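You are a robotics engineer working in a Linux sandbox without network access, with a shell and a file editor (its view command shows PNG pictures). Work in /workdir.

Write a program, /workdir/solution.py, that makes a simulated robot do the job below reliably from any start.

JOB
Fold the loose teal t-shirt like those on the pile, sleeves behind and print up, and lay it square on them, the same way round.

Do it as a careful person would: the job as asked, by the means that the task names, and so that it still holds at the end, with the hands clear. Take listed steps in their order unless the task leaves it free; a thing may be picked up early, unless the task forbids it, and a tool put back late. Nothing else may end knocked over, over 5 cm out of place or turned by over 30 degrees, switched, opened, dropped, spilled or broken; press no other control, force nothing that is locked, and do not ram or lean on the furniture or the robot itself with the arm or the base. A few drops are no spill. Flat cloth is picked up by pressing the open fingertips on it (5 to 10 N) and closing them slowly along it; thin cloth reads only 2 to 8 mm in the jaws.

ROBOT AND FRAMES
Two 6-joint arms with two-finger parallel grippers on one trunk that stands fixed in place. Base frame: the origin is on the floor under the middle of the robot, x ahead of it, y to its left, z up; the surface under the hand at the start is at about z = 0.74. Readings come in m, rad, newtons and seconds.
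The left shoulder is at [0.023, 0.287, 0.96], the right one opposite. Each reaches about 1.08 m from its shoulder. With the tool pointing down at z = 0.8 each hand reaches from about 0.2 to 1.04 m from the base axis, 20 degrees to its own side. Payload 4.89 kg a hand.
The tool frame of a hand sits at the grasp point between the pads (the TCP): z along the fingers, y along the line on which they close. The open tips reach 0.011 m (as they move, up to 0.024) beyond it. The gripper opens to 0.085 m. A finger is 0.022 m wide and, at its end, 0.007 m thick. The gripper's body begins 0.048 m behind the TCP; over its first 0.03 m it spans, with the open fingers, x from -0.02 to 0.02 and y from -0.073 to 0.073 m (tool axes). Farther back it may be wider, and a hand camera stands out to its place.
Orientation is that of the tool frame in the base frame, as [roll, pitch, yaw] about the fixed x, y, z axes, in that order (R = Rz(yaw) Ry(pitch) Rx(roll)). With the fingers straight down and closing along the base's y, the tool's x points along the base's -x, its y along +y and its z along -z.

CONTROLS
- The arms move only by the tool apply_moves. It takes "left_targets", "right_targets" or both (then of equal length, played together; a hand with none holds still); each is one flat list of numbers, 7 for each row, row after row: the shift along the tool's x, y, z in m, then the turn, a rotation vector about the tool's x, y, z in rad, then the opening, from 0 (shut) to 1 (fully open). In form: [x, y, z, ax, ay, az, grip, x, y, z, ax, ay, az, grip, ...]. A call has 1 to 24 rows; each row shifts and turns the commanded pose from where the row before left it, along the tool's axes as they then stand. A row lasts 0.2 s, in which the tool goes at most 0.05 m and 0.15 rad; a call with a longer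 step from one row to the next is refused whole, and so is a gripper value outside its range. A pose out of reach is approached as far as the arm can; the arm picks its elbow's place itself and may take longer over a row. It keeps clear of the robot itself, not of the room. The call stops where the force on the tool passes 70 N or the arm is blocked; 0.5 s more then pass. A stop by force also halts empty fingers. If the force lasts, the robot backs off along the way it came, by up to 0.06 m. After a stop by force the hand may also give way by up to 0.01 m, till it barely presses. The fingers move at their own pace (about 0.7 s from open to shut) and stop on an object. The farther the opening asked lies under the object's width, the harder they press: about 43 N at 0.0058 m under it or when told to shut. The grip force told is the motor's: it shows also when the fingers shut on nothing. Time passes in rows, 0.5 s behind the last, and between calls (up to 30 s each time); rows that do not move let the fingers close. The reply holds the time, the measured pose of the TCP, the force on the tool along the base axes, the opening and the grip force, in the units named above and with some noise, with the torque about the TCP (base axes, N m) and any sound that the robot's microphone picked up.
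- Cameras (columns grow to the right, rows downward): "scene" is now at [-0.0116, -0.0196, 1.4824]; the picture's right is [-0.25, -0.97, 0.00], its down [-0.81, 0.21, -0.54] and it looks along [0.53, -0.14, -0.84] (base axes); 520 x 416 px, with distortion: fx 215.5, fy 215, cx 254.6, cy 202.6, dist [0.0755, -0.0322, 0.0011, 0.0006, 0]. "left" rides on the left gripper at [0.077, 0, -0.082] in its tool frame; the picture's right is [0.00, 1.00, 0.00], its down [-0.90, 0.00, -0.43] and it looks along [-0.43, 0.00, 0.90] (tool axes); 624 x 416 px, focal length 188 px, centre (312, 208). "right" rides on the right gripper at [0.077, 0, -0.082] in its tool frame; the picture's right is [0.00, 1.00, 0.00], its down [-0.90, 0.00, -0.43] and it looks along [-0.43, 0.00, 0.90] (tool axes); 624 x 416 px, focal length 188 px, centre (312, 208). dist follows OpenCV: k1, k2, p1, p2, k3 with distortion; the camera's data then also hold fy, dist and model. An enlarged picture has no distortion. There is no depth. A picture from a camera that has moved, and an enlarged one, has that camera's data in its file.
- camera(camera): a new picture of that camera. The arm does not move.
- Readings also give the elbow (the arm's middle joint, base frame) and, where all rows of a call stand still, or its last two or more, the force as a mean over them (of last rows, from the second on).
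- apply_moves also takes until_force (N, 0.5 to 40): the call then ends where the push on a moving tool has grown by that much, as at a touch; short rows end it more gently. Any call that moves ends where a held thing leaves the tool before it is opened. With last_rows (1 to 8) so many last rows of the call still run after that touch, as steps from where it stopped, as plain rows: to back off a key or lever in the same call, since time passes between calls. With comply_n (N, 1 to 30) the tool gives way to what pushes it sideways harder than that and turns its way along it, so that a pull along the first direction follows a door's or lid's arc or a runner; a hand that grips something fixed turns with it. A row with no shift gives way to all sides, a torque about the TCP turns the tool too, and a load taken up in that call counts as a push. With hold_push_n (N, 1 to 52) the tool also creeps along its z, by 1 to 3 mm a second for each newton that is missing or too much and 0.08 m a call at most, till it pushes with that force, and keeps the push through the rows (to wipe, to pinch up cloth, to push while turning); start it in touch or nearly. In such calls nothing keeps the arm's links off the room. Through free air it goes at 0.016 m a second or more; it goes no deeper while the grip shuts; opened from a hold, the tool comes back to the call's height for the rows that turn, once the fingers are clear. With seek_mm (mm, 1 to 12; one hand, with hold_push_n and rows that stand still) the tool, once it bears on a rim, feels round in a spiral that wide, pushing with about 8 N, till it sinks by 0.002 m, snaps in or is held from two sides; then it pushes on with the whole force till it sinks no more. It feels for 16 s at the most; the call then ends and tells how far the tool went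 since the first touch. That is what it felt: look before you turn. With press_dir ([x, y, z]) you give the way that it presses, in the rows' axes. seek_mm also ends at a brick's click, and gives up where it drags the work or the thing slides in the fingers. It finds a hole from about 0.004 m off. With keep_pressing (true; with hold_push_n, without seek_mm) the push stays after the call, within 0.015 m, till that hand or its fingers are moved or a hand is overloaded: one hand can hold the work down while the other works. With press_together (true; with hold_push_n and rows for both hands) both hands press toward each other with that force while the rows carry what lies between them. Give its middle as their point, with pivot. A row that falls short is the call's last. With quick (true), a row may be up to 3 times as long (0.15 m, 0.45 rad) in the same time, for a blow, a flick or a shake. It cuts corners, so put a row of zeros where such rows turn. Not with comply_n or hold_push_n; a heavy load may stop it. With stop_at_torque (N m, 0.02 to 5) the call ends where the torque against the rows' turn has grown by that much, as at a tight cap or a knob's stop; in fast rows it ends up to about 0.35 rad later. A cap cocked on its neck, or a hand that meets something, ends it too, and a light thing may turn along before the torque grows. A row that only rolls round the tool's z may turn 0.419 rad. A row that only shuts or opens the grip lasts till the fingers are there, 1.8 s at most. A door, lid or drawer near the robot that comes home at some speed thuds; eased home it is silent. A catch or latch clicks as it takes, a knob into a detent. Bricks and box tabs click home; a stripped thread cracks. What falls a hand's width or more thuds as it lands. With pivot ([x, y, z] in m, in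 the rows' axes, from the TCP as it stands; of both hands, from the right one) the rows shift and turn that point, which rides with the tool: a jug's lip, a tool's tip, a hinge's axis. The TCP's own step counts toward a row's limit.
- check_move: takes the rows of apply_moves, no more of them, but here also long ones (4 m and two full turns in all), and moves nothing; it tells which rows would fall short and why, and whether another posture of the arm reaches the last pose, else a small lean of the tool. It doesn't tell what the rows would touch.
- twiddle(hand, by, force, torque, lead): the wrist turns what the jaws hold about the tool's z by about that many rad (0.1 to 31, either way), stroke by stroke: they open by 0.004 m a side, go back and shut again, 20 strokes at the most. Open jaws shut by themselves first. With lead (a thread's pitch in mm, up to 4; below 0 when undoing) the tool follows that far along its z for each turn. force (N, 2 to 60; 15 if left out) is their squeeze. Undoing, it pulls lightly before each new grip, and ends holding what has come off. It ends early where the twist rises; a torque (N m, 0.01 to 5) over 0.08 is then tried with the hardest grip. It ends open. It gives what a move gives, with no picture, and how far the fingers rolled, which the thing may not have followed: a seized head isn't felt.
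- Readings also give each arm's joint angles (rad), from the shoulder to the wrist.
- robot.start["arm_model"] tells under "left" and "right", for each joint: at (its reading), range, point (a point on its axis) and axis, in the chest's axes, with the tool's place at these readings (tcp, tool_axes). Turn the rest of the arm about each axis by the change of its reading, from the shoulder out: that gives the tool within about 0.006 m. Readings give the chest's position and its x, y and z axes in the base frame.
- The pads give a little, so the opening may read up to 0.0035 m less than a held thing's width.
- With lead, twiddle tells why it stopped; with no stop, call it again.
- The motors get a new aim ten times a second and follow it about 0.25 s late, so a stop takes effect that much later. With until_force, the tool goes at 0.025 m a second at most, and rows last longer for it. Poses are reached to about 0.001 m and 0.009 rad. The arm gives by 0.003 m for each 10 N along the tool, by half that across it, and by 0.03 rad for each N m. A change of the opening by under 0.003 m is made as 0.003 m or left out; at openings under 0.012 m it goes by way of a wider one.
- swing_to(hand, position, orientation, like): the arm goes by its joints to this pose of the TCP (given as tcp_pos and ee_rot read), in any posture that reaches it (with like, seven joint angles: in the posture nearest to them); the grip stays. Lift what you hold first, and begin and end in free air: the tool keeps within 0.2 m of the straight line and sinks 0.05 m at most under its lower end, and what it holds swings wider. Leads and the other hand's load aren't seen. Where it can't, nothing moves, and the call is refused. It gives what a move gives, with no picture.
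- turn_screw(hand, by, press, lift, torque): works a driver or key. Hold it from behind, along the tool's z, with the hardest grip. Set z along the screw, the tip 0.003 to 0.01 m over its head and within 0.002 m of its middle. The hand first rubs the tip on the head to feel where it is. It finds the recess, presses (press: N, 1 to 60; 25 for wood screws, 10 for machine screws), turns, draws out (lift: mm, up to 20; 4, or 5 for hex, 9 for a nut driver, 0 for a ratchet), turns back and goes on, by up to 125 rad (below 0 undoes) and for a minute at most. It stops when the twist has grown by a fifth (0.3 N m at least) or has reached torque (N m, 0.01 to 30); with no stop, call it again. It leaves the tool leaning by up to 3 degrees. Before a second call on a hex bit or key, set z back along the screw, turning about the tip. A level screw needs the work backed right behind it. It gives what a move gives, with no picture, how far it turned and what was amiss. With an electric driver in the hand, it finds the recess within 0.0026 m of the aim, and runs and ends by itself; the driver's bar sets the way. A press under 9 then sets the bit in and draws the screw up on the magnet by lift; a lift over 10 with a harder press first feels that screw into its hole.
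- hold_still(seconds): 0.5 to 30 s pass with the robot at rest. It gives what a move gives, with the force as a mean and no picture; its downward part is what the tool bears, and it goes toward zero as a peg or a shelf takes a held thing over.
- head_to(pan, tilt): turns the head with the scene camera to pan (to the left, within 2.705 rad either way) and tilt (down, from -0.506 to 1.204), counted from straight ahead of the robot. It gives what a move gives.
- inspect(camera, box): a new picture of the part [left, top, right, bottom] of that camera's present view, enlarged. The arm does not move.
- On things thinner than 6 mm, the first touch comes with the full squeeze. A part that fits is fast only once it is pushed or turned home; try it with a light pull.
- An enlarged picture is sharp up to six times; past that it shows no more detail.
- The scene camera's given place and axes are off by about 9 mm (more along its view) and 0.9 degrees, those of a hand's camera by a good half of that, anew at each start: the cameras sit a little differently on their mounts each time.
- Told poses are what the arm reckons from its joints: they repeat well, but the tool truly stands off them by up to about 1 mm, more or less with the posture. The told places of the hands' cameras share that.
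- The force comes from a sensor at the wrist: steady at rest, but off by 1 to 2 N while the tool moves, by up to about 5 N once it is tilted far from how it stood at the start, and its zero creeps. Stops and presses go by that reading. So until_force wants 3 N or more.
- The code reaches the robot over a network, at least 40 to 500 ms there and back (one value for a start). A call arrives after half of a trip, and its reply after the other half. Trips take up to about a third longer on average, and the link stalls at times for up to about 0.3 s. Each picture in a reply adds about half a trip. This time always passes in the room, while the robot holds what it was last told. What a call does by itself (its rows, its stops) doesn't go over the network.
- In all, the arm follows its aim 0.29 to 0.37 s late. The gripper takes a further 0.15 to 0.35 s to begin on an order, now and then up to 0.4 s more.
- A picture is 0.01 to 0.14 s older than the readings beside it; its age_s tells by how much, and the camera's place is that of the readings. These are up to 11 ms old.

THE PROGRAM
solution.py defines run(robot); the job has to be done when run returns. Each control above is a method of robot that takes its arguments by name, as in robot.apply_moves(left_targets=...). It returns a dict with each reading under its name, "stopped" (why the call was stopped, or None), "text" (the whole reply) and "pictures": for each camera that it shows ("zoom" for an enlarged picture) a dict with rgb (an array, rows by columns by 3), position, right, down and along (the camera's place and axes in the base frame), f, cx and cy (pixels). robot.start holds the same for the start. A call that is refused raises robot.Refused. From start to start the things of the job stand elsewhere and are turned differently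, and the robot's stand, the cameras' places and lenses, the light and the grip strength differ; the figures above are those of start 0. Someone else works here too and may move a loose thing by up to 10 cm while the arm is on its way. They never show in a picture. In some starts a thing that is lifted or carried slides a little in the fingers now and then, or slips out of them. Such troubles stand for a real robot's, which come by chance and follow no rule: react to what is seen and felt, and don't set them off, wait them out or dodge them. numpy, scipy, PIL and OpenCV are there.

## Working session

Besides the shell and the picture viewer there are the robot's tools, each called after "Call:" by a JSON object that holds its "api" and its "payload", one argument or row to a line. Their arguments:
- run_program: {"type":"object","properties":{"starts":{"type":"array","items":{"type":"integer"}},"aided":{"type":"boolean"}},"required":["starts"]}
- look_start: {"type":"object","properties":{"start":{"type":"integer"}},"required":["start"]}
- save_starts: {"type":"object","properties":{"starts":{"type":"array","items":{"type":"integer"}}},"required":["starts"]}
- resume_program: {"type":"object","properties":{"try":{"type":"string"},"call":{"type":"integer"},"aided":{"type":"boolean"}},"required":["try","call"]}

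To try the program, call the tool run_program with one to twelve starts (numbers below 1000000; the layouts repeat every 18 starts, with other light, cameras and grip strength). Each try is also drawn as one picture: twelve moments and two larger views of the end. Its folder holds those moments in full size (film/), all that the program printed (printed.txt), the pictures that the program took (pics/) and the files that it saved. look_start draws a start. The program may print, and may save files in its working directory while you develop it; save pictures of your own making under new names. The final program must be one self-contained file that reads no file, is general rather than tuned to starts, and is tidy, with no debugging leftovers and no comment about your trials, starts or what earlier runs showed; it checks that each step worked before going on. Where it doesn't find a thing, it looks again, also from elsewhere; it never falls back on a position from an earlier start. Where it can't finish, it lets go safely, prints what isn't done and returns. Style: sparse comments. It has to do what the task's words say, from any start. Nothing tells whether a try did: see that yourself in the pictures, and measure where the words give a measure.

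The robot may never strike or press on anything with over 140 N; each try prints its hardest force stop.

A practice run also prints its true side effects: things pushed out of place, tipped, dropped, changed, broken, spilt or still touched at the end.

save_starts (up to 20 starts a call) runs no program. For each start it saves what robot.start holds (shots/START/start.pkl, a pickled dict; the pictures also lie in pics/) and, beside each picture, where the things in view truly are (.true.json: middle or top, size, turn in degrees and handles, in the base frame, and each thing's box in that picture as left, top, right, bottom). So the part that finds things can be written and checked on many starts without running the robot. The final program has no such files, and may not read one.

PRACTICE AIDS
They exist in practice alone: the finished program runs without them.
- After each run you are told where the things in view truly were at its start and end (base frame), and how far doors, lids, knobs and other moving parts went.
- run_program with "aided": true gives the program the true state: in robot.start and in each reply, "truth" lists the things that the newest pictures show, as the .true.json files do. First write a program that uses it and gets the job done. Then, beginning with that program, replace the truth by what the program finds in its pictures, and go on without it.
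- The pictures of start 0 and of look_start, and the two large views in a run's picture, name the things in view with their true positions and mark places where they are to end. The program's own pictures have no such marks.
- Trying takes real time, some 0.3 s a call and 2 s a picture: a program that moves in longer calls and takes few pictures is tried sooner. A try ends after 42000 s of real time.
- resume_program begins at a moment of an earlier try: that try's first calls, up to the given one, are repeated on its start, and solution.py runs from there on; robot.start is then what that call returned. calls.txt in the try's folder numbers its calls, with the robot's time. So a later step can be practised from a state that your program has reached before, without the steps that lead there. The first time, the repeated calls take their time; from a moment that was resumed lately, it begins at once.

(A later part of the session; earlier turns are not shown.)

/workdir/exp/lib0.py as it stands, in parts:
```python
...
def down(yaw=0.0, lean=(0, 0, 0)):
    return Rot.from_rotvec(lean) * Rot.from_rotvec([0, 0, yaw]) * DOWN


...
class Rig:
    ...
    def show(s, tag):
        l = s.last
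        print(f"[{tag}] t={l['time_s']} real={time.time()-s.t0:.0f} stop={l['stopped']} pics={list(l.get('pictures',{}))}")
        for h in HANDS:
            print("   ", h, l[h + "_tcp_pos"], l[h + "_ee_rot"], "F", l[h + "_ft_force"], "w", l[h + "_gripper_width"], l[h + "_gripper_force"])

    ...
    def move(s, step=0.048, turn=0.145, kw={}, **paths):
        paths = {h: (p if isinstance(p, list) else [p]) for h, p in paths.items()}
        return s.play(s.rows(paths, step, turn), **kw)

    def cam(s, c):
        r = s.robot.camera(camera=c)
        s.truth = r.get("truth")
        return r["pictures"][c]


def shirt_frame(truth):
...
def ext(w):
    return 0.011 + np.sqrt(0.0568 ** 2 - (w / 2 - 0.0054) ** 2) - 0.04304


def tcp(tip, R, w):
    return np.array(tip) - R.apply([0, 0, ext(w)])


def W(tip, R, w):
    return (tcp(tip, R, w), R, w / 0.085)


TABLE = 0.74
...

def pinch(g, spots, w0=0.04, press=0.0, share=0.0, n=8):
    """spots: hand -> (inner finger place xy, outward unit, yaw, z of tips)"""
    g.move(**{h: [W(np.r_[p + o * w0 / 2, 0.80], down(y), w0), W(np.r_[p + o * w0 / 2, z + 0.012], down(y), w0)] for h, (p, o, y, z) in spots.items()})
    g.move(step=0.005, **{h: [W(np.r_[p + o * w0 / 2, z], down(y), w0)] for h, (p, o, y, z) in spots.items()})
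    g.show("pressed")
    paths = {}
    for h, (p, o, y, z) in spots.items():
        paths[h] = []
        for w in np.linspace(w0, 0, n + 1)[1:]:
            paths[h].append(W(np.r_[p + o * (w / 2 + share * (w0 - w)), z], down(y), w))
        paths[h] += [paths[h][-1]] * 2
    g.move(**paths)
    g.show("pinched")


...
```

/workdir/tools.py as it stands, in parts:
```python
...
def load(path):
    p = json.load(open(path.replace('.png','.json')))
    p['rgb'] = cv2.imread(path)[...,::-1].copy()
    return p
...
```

View /workdir/v/a.png

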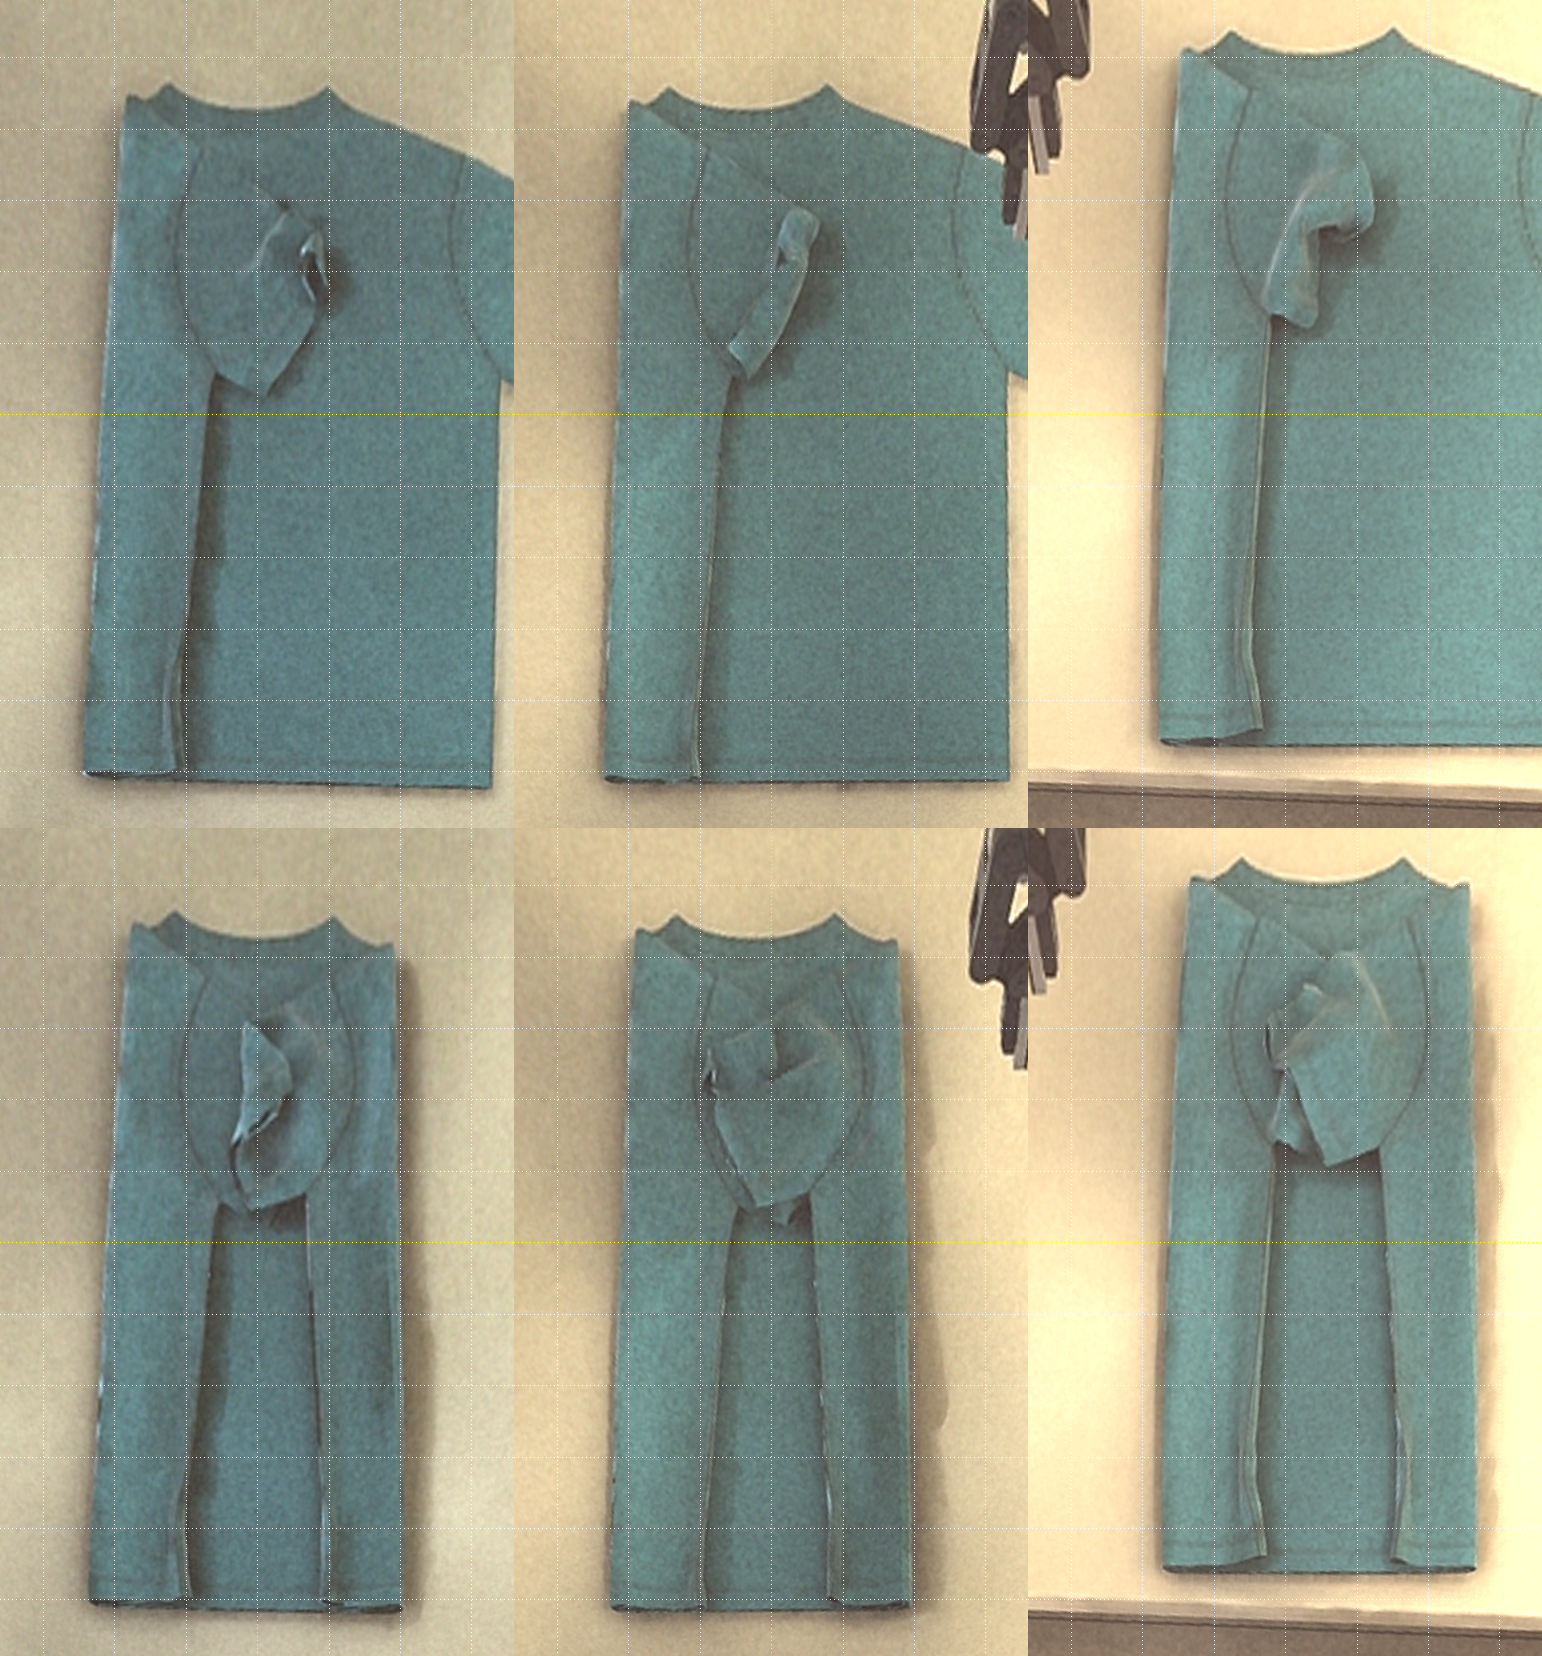

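```bash
cd /workdir; cat > kin.py <<'E'
import numpy as np, pickle, json
from scipy.spatial.transform import Rotation as Rot
from scipy.optimize import least_squares
M=pickle.load(open('/workdir/shots/0/start.pkl','rb'))['arm_model']
def fk(h,q):
    m=M[h]; R=Rot.identity(); t=np.zeros(3); pts=[]
    for i in range(7):
        p=np.array(m['point'][i]); pts.append(R.apply(p)+t+[0,0,.96])
        if i==2: continue
        r=Rot.from_rotvec(np.array(m['axis'][i])*(q[i]-m['at'][i]))
        t=R.apply(p-r.apply(p))+t; R=R*r
    return R.apply(m['tcp'])+t+[0,0,.96], R*Rot.from_matrix(np.array(m['tool_axes']).T), pts
def ik(h,p,R,q0=None):
    m=M[h]; idx=[0,1,3,4,5,6]; lo,hi=np.array(m['range'])[idx].T
    def full(x): q=np.zeros(7); q[idx]=x; return q
    def f(x):
        a,b,_=fk(h,full(x)); return np.r_[a-p,0.3*(b*R.inv()).as_rotvec()]
    q0=np.array(m['at'] if q0 is None else q0)[idx]
    r=least_squares(f,np.clip(q0,lo+1e-4,hi-1e-4),bounds=(lo,hi)); return full(r.x),np.linalg.norm(r.fun)
E
python3 - <<'E'
from kin import *
exec(open('exp/lib0.py').read())
for s in range(18):
    t=json.load(open(f'shots/{s}/pics/000_scene.true.json'))['things'][1]
    p=np.radians(t['yaw']+90); U=np.array([np.cos(p),np.sin(p),0]); V=np.array([-U[1],U[0],0]); c=np.array(t['centre'])
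    fl=c+U*.122+V*.08
    o=f"{s} leftdist {np.linalg.norm(fl[:2]-[.06,.42]):.2f} near {np.linalg.norm((c-U*.11)[:2]-[.06,-.42]):.2f} |"
    for tilt in (-.3,0,.3,.6):
        R=down(p-np.pi/2,-V*tilt); tip=c-U*.11; tip[2]=.825
        q,e=ik('right',tcp(tip,R,0),R); o+=f"  t{tilt}: e={e:.3f} q={np.round(q[[0,1,3,5]],1)}"
    print(o)
E
```

```text
0 leftdist 1.12 near 0.44 |  t-0.3: e=0.000 q=[-0.5  0.3  2.   1.7]  t0: e=0.000 q=[-0.6  0.1  2.3  1.6]  t0.3: e=0.000 q=[-0.7  0.1  2.5  1.4]  t0.6: e=0.000 q=[-0.8  0.2  2.7  1.2]
1 leftdist 1.03 near 0.34 |  t-0.3: e=0.000 q=[-0.4  0.   2.3  1.6]  t0: e=0.000 q=[-0.5 -0.1  2.5  1.6]  t0.3: e=0.000 q=[-0.5 -0.2  2.8  1.5]  t0.6: e=0.033 q=[-0.5 -0.   2.9  1.5]
2 leftdist 0.96 near 0.34 |  t-0.3: e=0.000 q=[-0.2  0.   2.3  1.5]  t0: e=0.000 q=[-0.1 -0.1  2.5  1.6]  t0.3: e=0.000 q=[-0.  -0.1  2.7  1.7]  t0.6: e=0.000 q=[0.1 0.1 2.8 1.9]
3 leftdist 0.92 near 0.22 |  t-0.3: e=0.000 q=[-0.6 -0.3  2.6  1.7]  t0: e=0.000 q=[-0.8 -0.6  2.8  1.6]  t0.3: e=0.000 q=[-1.4 -1.5  2.8  1.3]  t0.6: e=0.050 q=[-1.9 -1.7  2.8  1.1]
4 leftdist 1.00 near 0.35 |  t-0.3: e=0.000 q=[-0.4  0.1  2.3  1.7]  t0: e=0.000 q=[-0.5 -0.1  2.5  1.6]  t0.3: e=0.000 q=[-0.7 -0.2  2.7  1.4]  t0.6: e=0.029 q=[-0.8 -0.1  2.9  1.2]
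5 leftdist 1.05 near 0.35 |  t-0.3: e=0.000 q=[-0.8  0.1  2.3  1.8]  t0: e=0.000 q=[-1.  -0.1  2.5  1.6]  t0.3: e=0.000 q=[-1.2 -0.2  2.6  1.3]  t0.6: e=0.000 q=[-1.5 -0.2  2.8  1. ]
6 leftdist 1.04 near 0.33 |  t-0.3: e=0.000 q=[-0.4 -0.   2.4  1.5]  t0: e=0.000 q=[-0.4 -0.2  2.6  1.6]  t0.3: e=0.000 q=[-0.3 -0.2  2.8  1.6]  t0.6: e=0.016 q=[-0.1  0.1  2.9  1.8]
7 leftdist 0.95 near 0.35 |  t-0.3: e=0.000 q=[-0.6  0.1  2.3  1.8]  t0: e=0.000 q=[-0.8 -0.1  2.5  1.6]  t0.3: e=0.000 q=[-1.  -0.2  2.6  1.3]  t0.6: e=0.000 q=[-1.3 -0.2  2.8  1. ]
8 leftdist 0.87 near 0.33 |  t-0.3: e=0.000 q=[-0.1  0.   2.3  1.6]  t0: e=0.000 q=[-0.1 -0.1  2.5  1.6]  t0.3: e=0.000 q=[-0.2 -0.2  2.8  1.5]  t0.6: e=0.035 q=[-0.1 -0.   2.9  1.6]
9 leftdist 0.98 near 0.32 |  t-0.3: e=0.000 q=[-0.3 -0.   2.4  1.6]  t0: e=0.000 q=[-0.3 -0.2  2.6  1.6]  t0.3: e=0.000 q=[-0.3 -0.2  2.8  1.6]  t0.6: e=0.032 q=[-0.2 -0.   2.9  1.7]
10 leftdist 0.93 near 0.25 |  t-0.3: e=0.000 q=[-0.6 -0.2  2.5  1.8]  t0: e=0.000 q=[-0.8 -0.5  2.7  1.6]  t0.3: e=0.005 q=[-1.2 -1.   2.9  1.3]  t0.6: e=0.015 q=[-2.  -1.7  2.8  1.1]
11 leftdist 0.75 near 0.27 |  t-0.3: e=0.000 q=[-0.  -0.1  2.5  1.7]  t0: e=0.000 q=[-0.2 -0.4  2.7  1.6]  t0.3: e=0.009 q=[-0.4 -0.7  2.9  1.4]  t0.6: e=0.033 q=[-1.  -1.7  2.9  1. ]
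12 leftdist 0.92 near 0.35 |  t-0.3: e=0.000 q=[-0.4  0.1  2.3  1.8]  t0: e=0.000 q=[-0.6 -0.1  2.5  1.6]  t0.3: e=0.000 q=[-0.8 -0.2  2.7  1.3]  t0.6: e=0.000 q=[-1.1 -0.3  2.8  1. ]
13 leftdist 1.00 near 0.31 |  t-0.3: e=0.000 q=[-0.6 -0.   2.4  1.7]  t0: e=0.000 q=[-0.7 -0.2  2.6  1.6]  t0.3: e=0.000 q=[-1.  -0.4  2.8  1.3]  t0.6: e=0.028 q=[-1.8 -1.7  2.9  0.9]
14 leftdist 1.05 near 0.31 |  t-0.3: e=0.000 q=[-0.5 -0.   2.4  1.6]  t0: e=0.000 q=[-0.5 -0.2  2.6  1.6]  t0.3: e=0.000 q=[-0.5 -0.3  2.8  1.6]  t0.6: e=0.040 q=[-0.3 -0.1  2.9  1.7]
15 leftdist 1.00 near 0.36 |  t-0.3: e=0.000 q=[-0.4  0.1  2.3  1.6]  t0: e=0.000 q=[-0.4 -0.1  2.5  1.6]  t0.3: e=0.000 q=[-0.5 -0.2  2.7  1.5]  t0.6: e=0.026 q=[-0.6 -0.   2.9  1.3]
16 leftdist 0.98 near 0.29 |  t-0.3: e=0.000 q=[-0.4 -0.1  2.4  1.6]  t0: e=0.000 q=[-0.4 -0.3  2.6  1.6]  t0.3: e=0.000 q=[-0.4 -0.4  2.9  1.5]  t0.6: e=0.054 q=[-0.2 -0.2  2.9  1.7]
17 leftdist 0.90 near 0.37 |  t-0.3: e=0.000 q=[-0.2  0.1  2.2  1.6]  t0: e=0.000 q=[-0.2 -0.   2.5  1.6]  t0.3: e=0.000 q=[-0.3 -0.1  2.7  1.5]  t0.6: e=0.015 q=[-0.4  0.   2.9  1.3]
```

```bash
cd /workdir; python3 - <<'E'
s=open('exp/lib0.py').read()
s=s[:s.index('def pinch(')]
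s+='''
def pinch(g, spots, n=8):
    """spots: hand -> (inner finger place xy, outward unit, yaw, z of tips, opening, share)"""
    g.move(**{h: [W(np.r_[p + o * (w0 / 2), z + 0.035], down(y), w0)] for h, (p, o, y, z, w0, sh) in spots.items()})
    g.move(**{h: [W(np.r_[p + o * w0 / 2, z + dz], down(y), w0) for dz in (0.015, 0.007, 0.003, 0)] for h, (p, o, y, z, w0, sh) in spots.items()})
    g.show("pressed")
    paths = {}
    for h, (p, o, y, z, w0, sh) in spots.items():
        paths[h] = []
        for w in np.linspace(w0, 0, n + 1)[1:]:
            paths[h].append(W(np.r_[p + o * (w / 2 + sh * (w0 - w)), z], down(y), w))
        paths[h] += [paths[h][-1]]
    g.move(**paths)
    g.show("pinched")


def fold(g, spots, reach, end_z, sweep, way, high=0.85, n=12, w_open=0.025):
    """reach: hand -> distance from the pinch to the crease"""
    paths = {}
    for h, (p, o, y, z, w0, sh) in spots.items():
        d = reach[h]
        p = p + o * sh * w0
        o3 = np.r_[way, 0]
        paths[h] = []
        for k in range(1, n + 1):
            f = k / n
            a = np.pi * f
            tip = np.r_[p, TABLE + 0.002] + o3 * d * (np.cos(a) - 1) + Z * (d * high * np.sin(a) + (end_z[h] - 0.002) * f)
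            paths[h].append(W(tip, down(y), 0))
    g.move(**paths); g.show("over")
    out = {}
    for h, (p, o, y, z, w0, sh) in spots.items():
        pos, R, _ = paths[h][-1]
        tip = pos + R.apply([0, 0, ext(0)])
        o3 = np.r_[way, 0]
        out[h] = [W(tip, R, w_open)] * 3 + [W(tip - o3 * sweep[h] * f, R, w_open) for f in (.25, .5, .75, 1)] + [W(tip - o3 * (sweep[h] + 0.005) + Z * 0.09, R, w_open)]
    g.move(**out); g.show("released")


def snaps(g, box=[170, 130, 370, 290]):
    g.cam("left"); g.cam("right")
    g.robot.inspect(camera="scene", box=box)


def state(g):
    g.cam("scene")
    t = [x for x in g.truth if "own_corners" in x][0]
    print("TRUTH", t)
    return t


def overview(g, S, a, u=0.25):
    g.move(left=(S(u, 0.17, 0.98), down(a - np.pi / 2), 1.0), right=(S(u, -0.17, 0.98), down(a + np.pi / 2), 1.0)); g.show("overview")
    snaps(g)
    return state(g)
'''
open('exp/lib1.py','w').write(s)
E
cat > exp/e3.py <<'E'

def run(robot):
    g = Rig(robot)
    S, a = shirt_frame(robot.start["truth"])
    c = robot.start["truth"][0]["centre"]
    sleeve, pick = {0.599: ("a", "f50"), 0.549: ("b", "scoop40"), 0.583: ("c", "f70"), 0.57: ("a", "open"), 0.627: ("b", "side"),
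                    0.518: ("c", "f40"), 0.651: ("d", "scoop55"), 0.554: ("d", "f50s")}[c[0]]
    print("VARIANT", sleeve, pick)
    pile = max([t for t in robot.start["truth"] if "size" in t], key=lambda t: t["centre"][2])
    pa = np.radians(pile["yaw"] + 90); PU = np.array([np.cos(pa), np.sin(pa), 0]); PV = np.cross(Z, PU); PC = np.r_[pile["centre"][:2], 0.802]
    U = np.array([np.cos(a), np.sin(a)]); V = np.array([-U[1], U[0]])
    U3, V3 = np.r_[U, 0], np.r_[V, 0]
    overview(g, S, a)
    for s, far, near in ((1, "left", "right"), (-1, "right", "left")):
        z = TABLE + 0.0003
        if sleeve == "a":
            sv = 0.232; sp = (S(0.365, s * sv, 0)[:2], s * V, a, z, 0.043, 0); d = sv - 0.12
        elif sleeve == "b":
            sv = 0.243; sp = (S(0.35, s * sv, 0)[:2], U, a - s * np.pi / 2, z, 0.04, 0.5); d = sv - 0.115
        elif sleeve == "c":
            sv = 0.243; sp = (S(0.368, s * sv, 0)[:2], s * V, a, z, 0.033, 0); d = sv - 0.12
        elif sleeve == "d":
            o = s * V * np.cos(0.5) - U * np.sin(0.5)
            sv = 0.229; sp = (S(0.357, s * sv, 0)[:2], o, a + s * 0.5, z, 0.035, 0); d = sv - 0.12
        spots = {far: sp, near: (S(0.04, s * 0.153, 0)[:2], s * V, a, z, 0.037, 0)}
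        g.move(**{h: W(np.r_[sp[0], 0.86], down(sp[2]), sp[4]) for h, sp in spots.items()})
        pinch(g, spots)
        fold(g, spots, {far: d, near: 0.153 - 0.111}, {far: 0.011 if s == 1 else 0.015, near: 0.010}, {far: 0.05, near: 0.04}, s * V)
    t = overview(g, S, a)
    oc = np.array(t["corners"])[:, :2]
    uv = np.array([[(p - S(0, 0, 0)[:2]) @ U, (p - S(0, 0, 0)[:2]) @ V] for p in oc])
    print("strip", uv.round(3).tolist())
    v0 = uv[:, 1].mean()
    spots = {h: (S(0.033, v0 + s * 0.078, 0)[:2], -U, a - s * np.pi / 2, TABLE + 0.0015, 0.042, 0) for h, s in (("left", 1), ("right", -1))}
    g.move(**{h: W(np.r_[sp[0], 0.86], down(sp[2]), sp[4]) for h, sp in spots.items()})
    pinch(g, spots)
    both = lambda x: dict(left=x, right=x)
    fold(g, spots, both(0.212), both(0.016), both(0.05), -U, n=16)
    t = overview(g, S, a, 0.35)
    oc = np.array(t["corners"])[:, :2]
    uv = np.array([[(p - S(0, 0, 0)[:2]) @ U, (p - S(0, 0, 0)[:2]) @ V] for p in oc])
    print("packet", uv.round(3).tolist())
    k = np.argsort(uv[:, 0])[:2]
    uf, vf = uv[k].mean(0)
    h = "right"
    watch = (S(0.3, 0.30, 0.93), down(a - np.pi / 2, -U3 * 0.8), 1.0)
    g.move(left=watch)
    y = a + np.pi / 2
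    spin = -np.pi
    L = 0.225
    if pick[0] == "f":
        w0 = int(pick[1:3]) / 1000
        p = S(uf - 0.01 + w0, vf, 0)[:2]
        sh = 0.5 if pick.endswith("s") else 0
        sp = (p, -U, y, TABLE + 0.001, w0, sh)
        g.move(right=W(np.r_[p, 0.86], down(y), w0))
        pinch(g, {h: sp}); tip = np.r_[p - U * sh * w0, TABLE]; way = U3; lay = -PU; ye = pa - np.pi / 2; R0 = 0; half = 0.122
    elif pick == "open":
        w0 = 0.07
        p = S(0.5 - w0, vf, 0)[:2]
        sp = (p, U, y, TABLE + 0.001, w0, 0)
        g.move(right=W(np.r_[p, 0.86], down(y), w0))
        pinch(g, {h: sp}); tip = np.r_[p, TABLE]; way = -U3; lay = PU; ye = pa - np.pi / 2; R0 = 0; half = 0.122
    elif pick == "side":
        w0 = 0.055; y = a
        p = S(uf + 0.12, vf + 0.115 - w0, 0)[:2]
        sp = (p, V, y, TABLE + 0.003, w0, 0)
        g.move(right=W(np.r_[p, 0.86], down(y), w0))
        pinch(g, {h: sp}); tip = np.r_[p, TABLE]; way = -V3; lay = -PV; ye = pa; R0 = 0; half = 0.107; L = 0.19
    else:
        R0 = np.radians(int(pick[5:7])); w0 = 0.04
        R = down(y, -V3 * R0)
        up = Rot.from_rotvec(-V3 * R0).apply(U3)
        low = lambda u, z, w: W(S(u, vf, TABLE + z + 0.007 * np.sin(R0)) + up * w / 2, R, w)
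        g.move(right=[low(uf - 0.03, 0.08, w0), low(uf - 0.02, 0.015, w0)])
        g.move(right=[low(uf - 0.02, z, w0) for z in (0.008, 0.003, 0.0)]); g.show("scoop down")
        g.move(right=[low(uf + u, 0.0, w0) for u in (-0.01, 0, 0.01, 0.02)]); g.show("scoop in")
        snaps(g)
        g.move(right=[low(uf + 0.02 + (w0 - w) * 0.2, 0.0, w) for w in np.linspace(w0, 0, 7)[1:]] + [low(uf + 0.028, 0, 0)] * 2); g.show("scoop shut")
        tip = S(uf + 0.028, vf, TABLE + 0.005); way = U3; lay = -PU; ye = pa - np.pi / 2; half = 0.122
    snaps(g)
    path = []
    for f in np.linspace(0, 1, 11)[1:]:
        an = f * np.pi / 2
        path.append(W(tip + way * 0.8 * L * (1 - np.cos(an)) + Z * (L * np.sin(an) + 0.02 * f), down(y, -V3 * R0 * (1 - f)), 0))
    top = tip + way * 0.8 * L + Z * (L + 0.11)
    path.append(W(top, down(y), 0))
    g.move(right=path); g.show("lifted")
    snaps(g, [150, 60, 400, 260]); state(g)
    goal = PC - lay * (half + 0.04); goal[2] = top[2]
    g.move(right=[W(top + (goal - top) * f, down(y + (ye - y) * f), 0) for f in (0.5 - 0.5 * np.cos(np.linspace(0, np.pi, 15)[1:]))],
           left=[(np.r_[PC[0] + 0.02, max(PC[1] + 0.42, -0.15), 0.93] * f + watch[0] * (1 - f), down(-np.pi / 2, np.array([-0.8, 0, 0])), 1.0) for f in np.linspace(0, 1, 15)[1:]], turn=0.145)
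    g.show("carried")
    snaps(g, [280, 80, 505, 260]); state(g)
    path = []
    end = PC + lay * (half - 0.02) + Z * 0.012
    start = goal.copy(); start[2] = PC[2] + L + 0.01
    path.append(W(start, down(ye), 0))
    for f in np.linspace(0, 1, 13)[1:]:
        q = start + (end - start) * f
        q[2] += 0.03 * np.sin(np.pi * f)
        path.append(W(q, down(ye), 0))
    g.move(right=path[:7]); g.show("laying"); g.cam("left")
    g.move(right=path[7:]); g.show("laid")
    snaps(g, [300, 130, 500, 290]); state(g)
    g.move(right=[W(end, down(ye), 0.04)] * 4 + [W(end + lay * 0.02, down(ye), 0.04), W(end + lay * 0.04 + Z * 0.02, down(ye), 0.04), W(end + lay * 0.03 + Z * 0.1, down(ye), 0.04)]); g.show("free")
    g.move(right=(PC + Z * 0.2 + PU * 0.08, down(pa), 1.0)); g.show("end")
    snaps(g, [300, 130, 500, 290]); t = state(g)
    oc = np.array(t["corners"] + [t["neck"]])
    print("final in pile frame", [[round(float((p - PC) @ PU), 3), round(float((p - PC) @ PV), 3), round(float(p[2] - PC[2]), 3)] for p in oc])
E
cat exp/lib1.py exp/e3.py > solution.py; python3 -m py_compile solution.py; 
cat > mock.py <<'E'
"""kinematic stand-in for the robot: catches crashes and unreachable poses before a slow try"""
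import sys, pickle, json, numpy as np, copy
from scipy.spatial.transform import Rotation as Rot
import kin
class Refused(Exception): pass
class Mock:
    Refused=Refused
    def __init__(s,n,check=True):
        s.start=pickle.load(open(f'/workdir/shots/{n}/start.pkl','rb'))
        s.start['truth']=json.load(open(f'/workdir/shots/{n}/pics/000_scene.true.json'))['things']
        s.st=dict(s.start); s.q={h:np.array(s.start[h+'_joint angles']) for h in('left','right')}; s.check=check; s.n=0
    def apply_moves(s,left_targets=None,right_targets=None,**kw):
        s.st=dict(s.st); s.n+=1
        if left_targets and right_targets: assert len(left_targets)==len(right_targets)
        for h,t in(('left',left_targets),('right',right_targets)):
            if not t: continue
            t=np.array(t).reshape(-1,7); assert len(t)<=24
            p=np.array(s.st[h+'_tcp_pos']); R=Rot.from_euler('xyz',s.st[h+'_ee_rot'])
            for k,r in enumerate(t):
                roll=np.allclose(r[:5],0,atol=1e-6)
                assert np.linalg.norm(r[:3])<=.05*(3 if kw.get('quick') else 1) and np.linalg.norm(r[3:6])<=(.419 if roll else .15)*(3 if kw.get('quick') else 1) and 0<=r[6]<=1
                p=p+R.apply(r[:3]); R=R*Rot.from_rotvec(r[3:6])
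                if s.check and (k%4==3 or k==len(t)-1):
                    s.q[h],e=kin.ik(h,p,R,s.q[h])
                    if e>.002: print('!! unreachable',s.n,h,p.round(3),round(e,3),s.q[h].round(2),file=sys.stderr)
            s.st[h+'_tcp_pos']=p.round(4).tolist(); s.st[h+'_ee_rot']=R.as_euler('xyz').round(3).tolist(); s.st[h+'_gripper_width']=max(.004,t[-1][6]*.085)
        s.st['time_s']=round(s.st['time_s']+.2*len(t)+.7,1); s.st['pictures']={}
        return s.st
    def camera(s,camera): return dict(s.st,pictures={camera:s.start['pictures'][camera]})
    def inspect(s,camera,box): return dict(s.st,pictures={'zoom':s.start['pictures'][camera]})
    def hold_still(s,seconds): return s.st
    def check_move(s,**k): return dict(s.st)
if __name__=='__main__':
    import io,contextlib,solution
    for n in map(int,sys.argv[1:]):
        m=Mock(n)
        with contextlib.redirect_stdout(io.StringIO()): solution.run(m)
        print(n,m.st['time_s'],m.n,flush=True)
E
python3 mock.py 4 6 12 1 7 3 0 17
```

```text
Traceback (most recent call last):
  File "/workdir/mock.py", line 37, in <module>
    with contextlib.redirect_stdout(io.StringIO()): solution.run(m)
                                                    ~~~~~~~~~~~~^^^
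  File "/workdir/solution.py", line 224, in run
    g.move(left=watch)
    ~~~~~~^^^^^^^^^^^^
  File "/workdir/solution.py", line 83, in move
    return s.play(s.rows(paths, step, turn), **kw)
           ~~~~~~^^^^^^^^^^^^^^^^^^^^^^^^^^^^^^^^^
  File "/workdir/solution.py", line 74, in play
    s.last = s.robot.apply_moves(**a, **kw)
             ~~~~~~~~~~~~~~~~~~~^^^^^^^^^^^
  File "/workdir/mock.py", line 27, in apply_moves
    s.st['time_s']=round(s.st['time_s']+.2*len(t)+.7,1); s.st['pictures']={}
                                           ~~~^^^
TypeError: object of type 'NoneType' has no len()
```

```bash
cd /workdir; sed -i 's/+.2\*len(t)+.7/+.2*len(left_targets or right_targets)\/7+.7/' mock.py; python3 mock.py 4 6 12 1 7 3 0 17
```

```text
4 76.7 33
6 78.1 33
12 76.5 33
1 76.3 33
7 72.6 32
3 76.9 33
0 79.3 33
17 78.9 33
!! unreachable 20 left [0.885 0.011 0.87 ] 0.006 [ 0.31  1.37  0.    0.03  1.42  1.57 -1.34]
!! unreachable 20 left [ 0.893 -0.028  0.825] 0.02 [ 0.35  1.43  0.    0.03  1.51  1.56 -1.14]
!! unreachable 20 left [ 0.895 -0.028  0.87 ] 0.026 [ 0.35  1.38  0.    0.03  1.47  1.56 -1.14]
```

```bash
cd /workdir; sed -i 's/0.651: (/0.601: (/' exp/e3.py; cat exp/lib1.py exp/e3.py > solution.py; python3 mock.py 13
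```

```text
13 79.3 33
```

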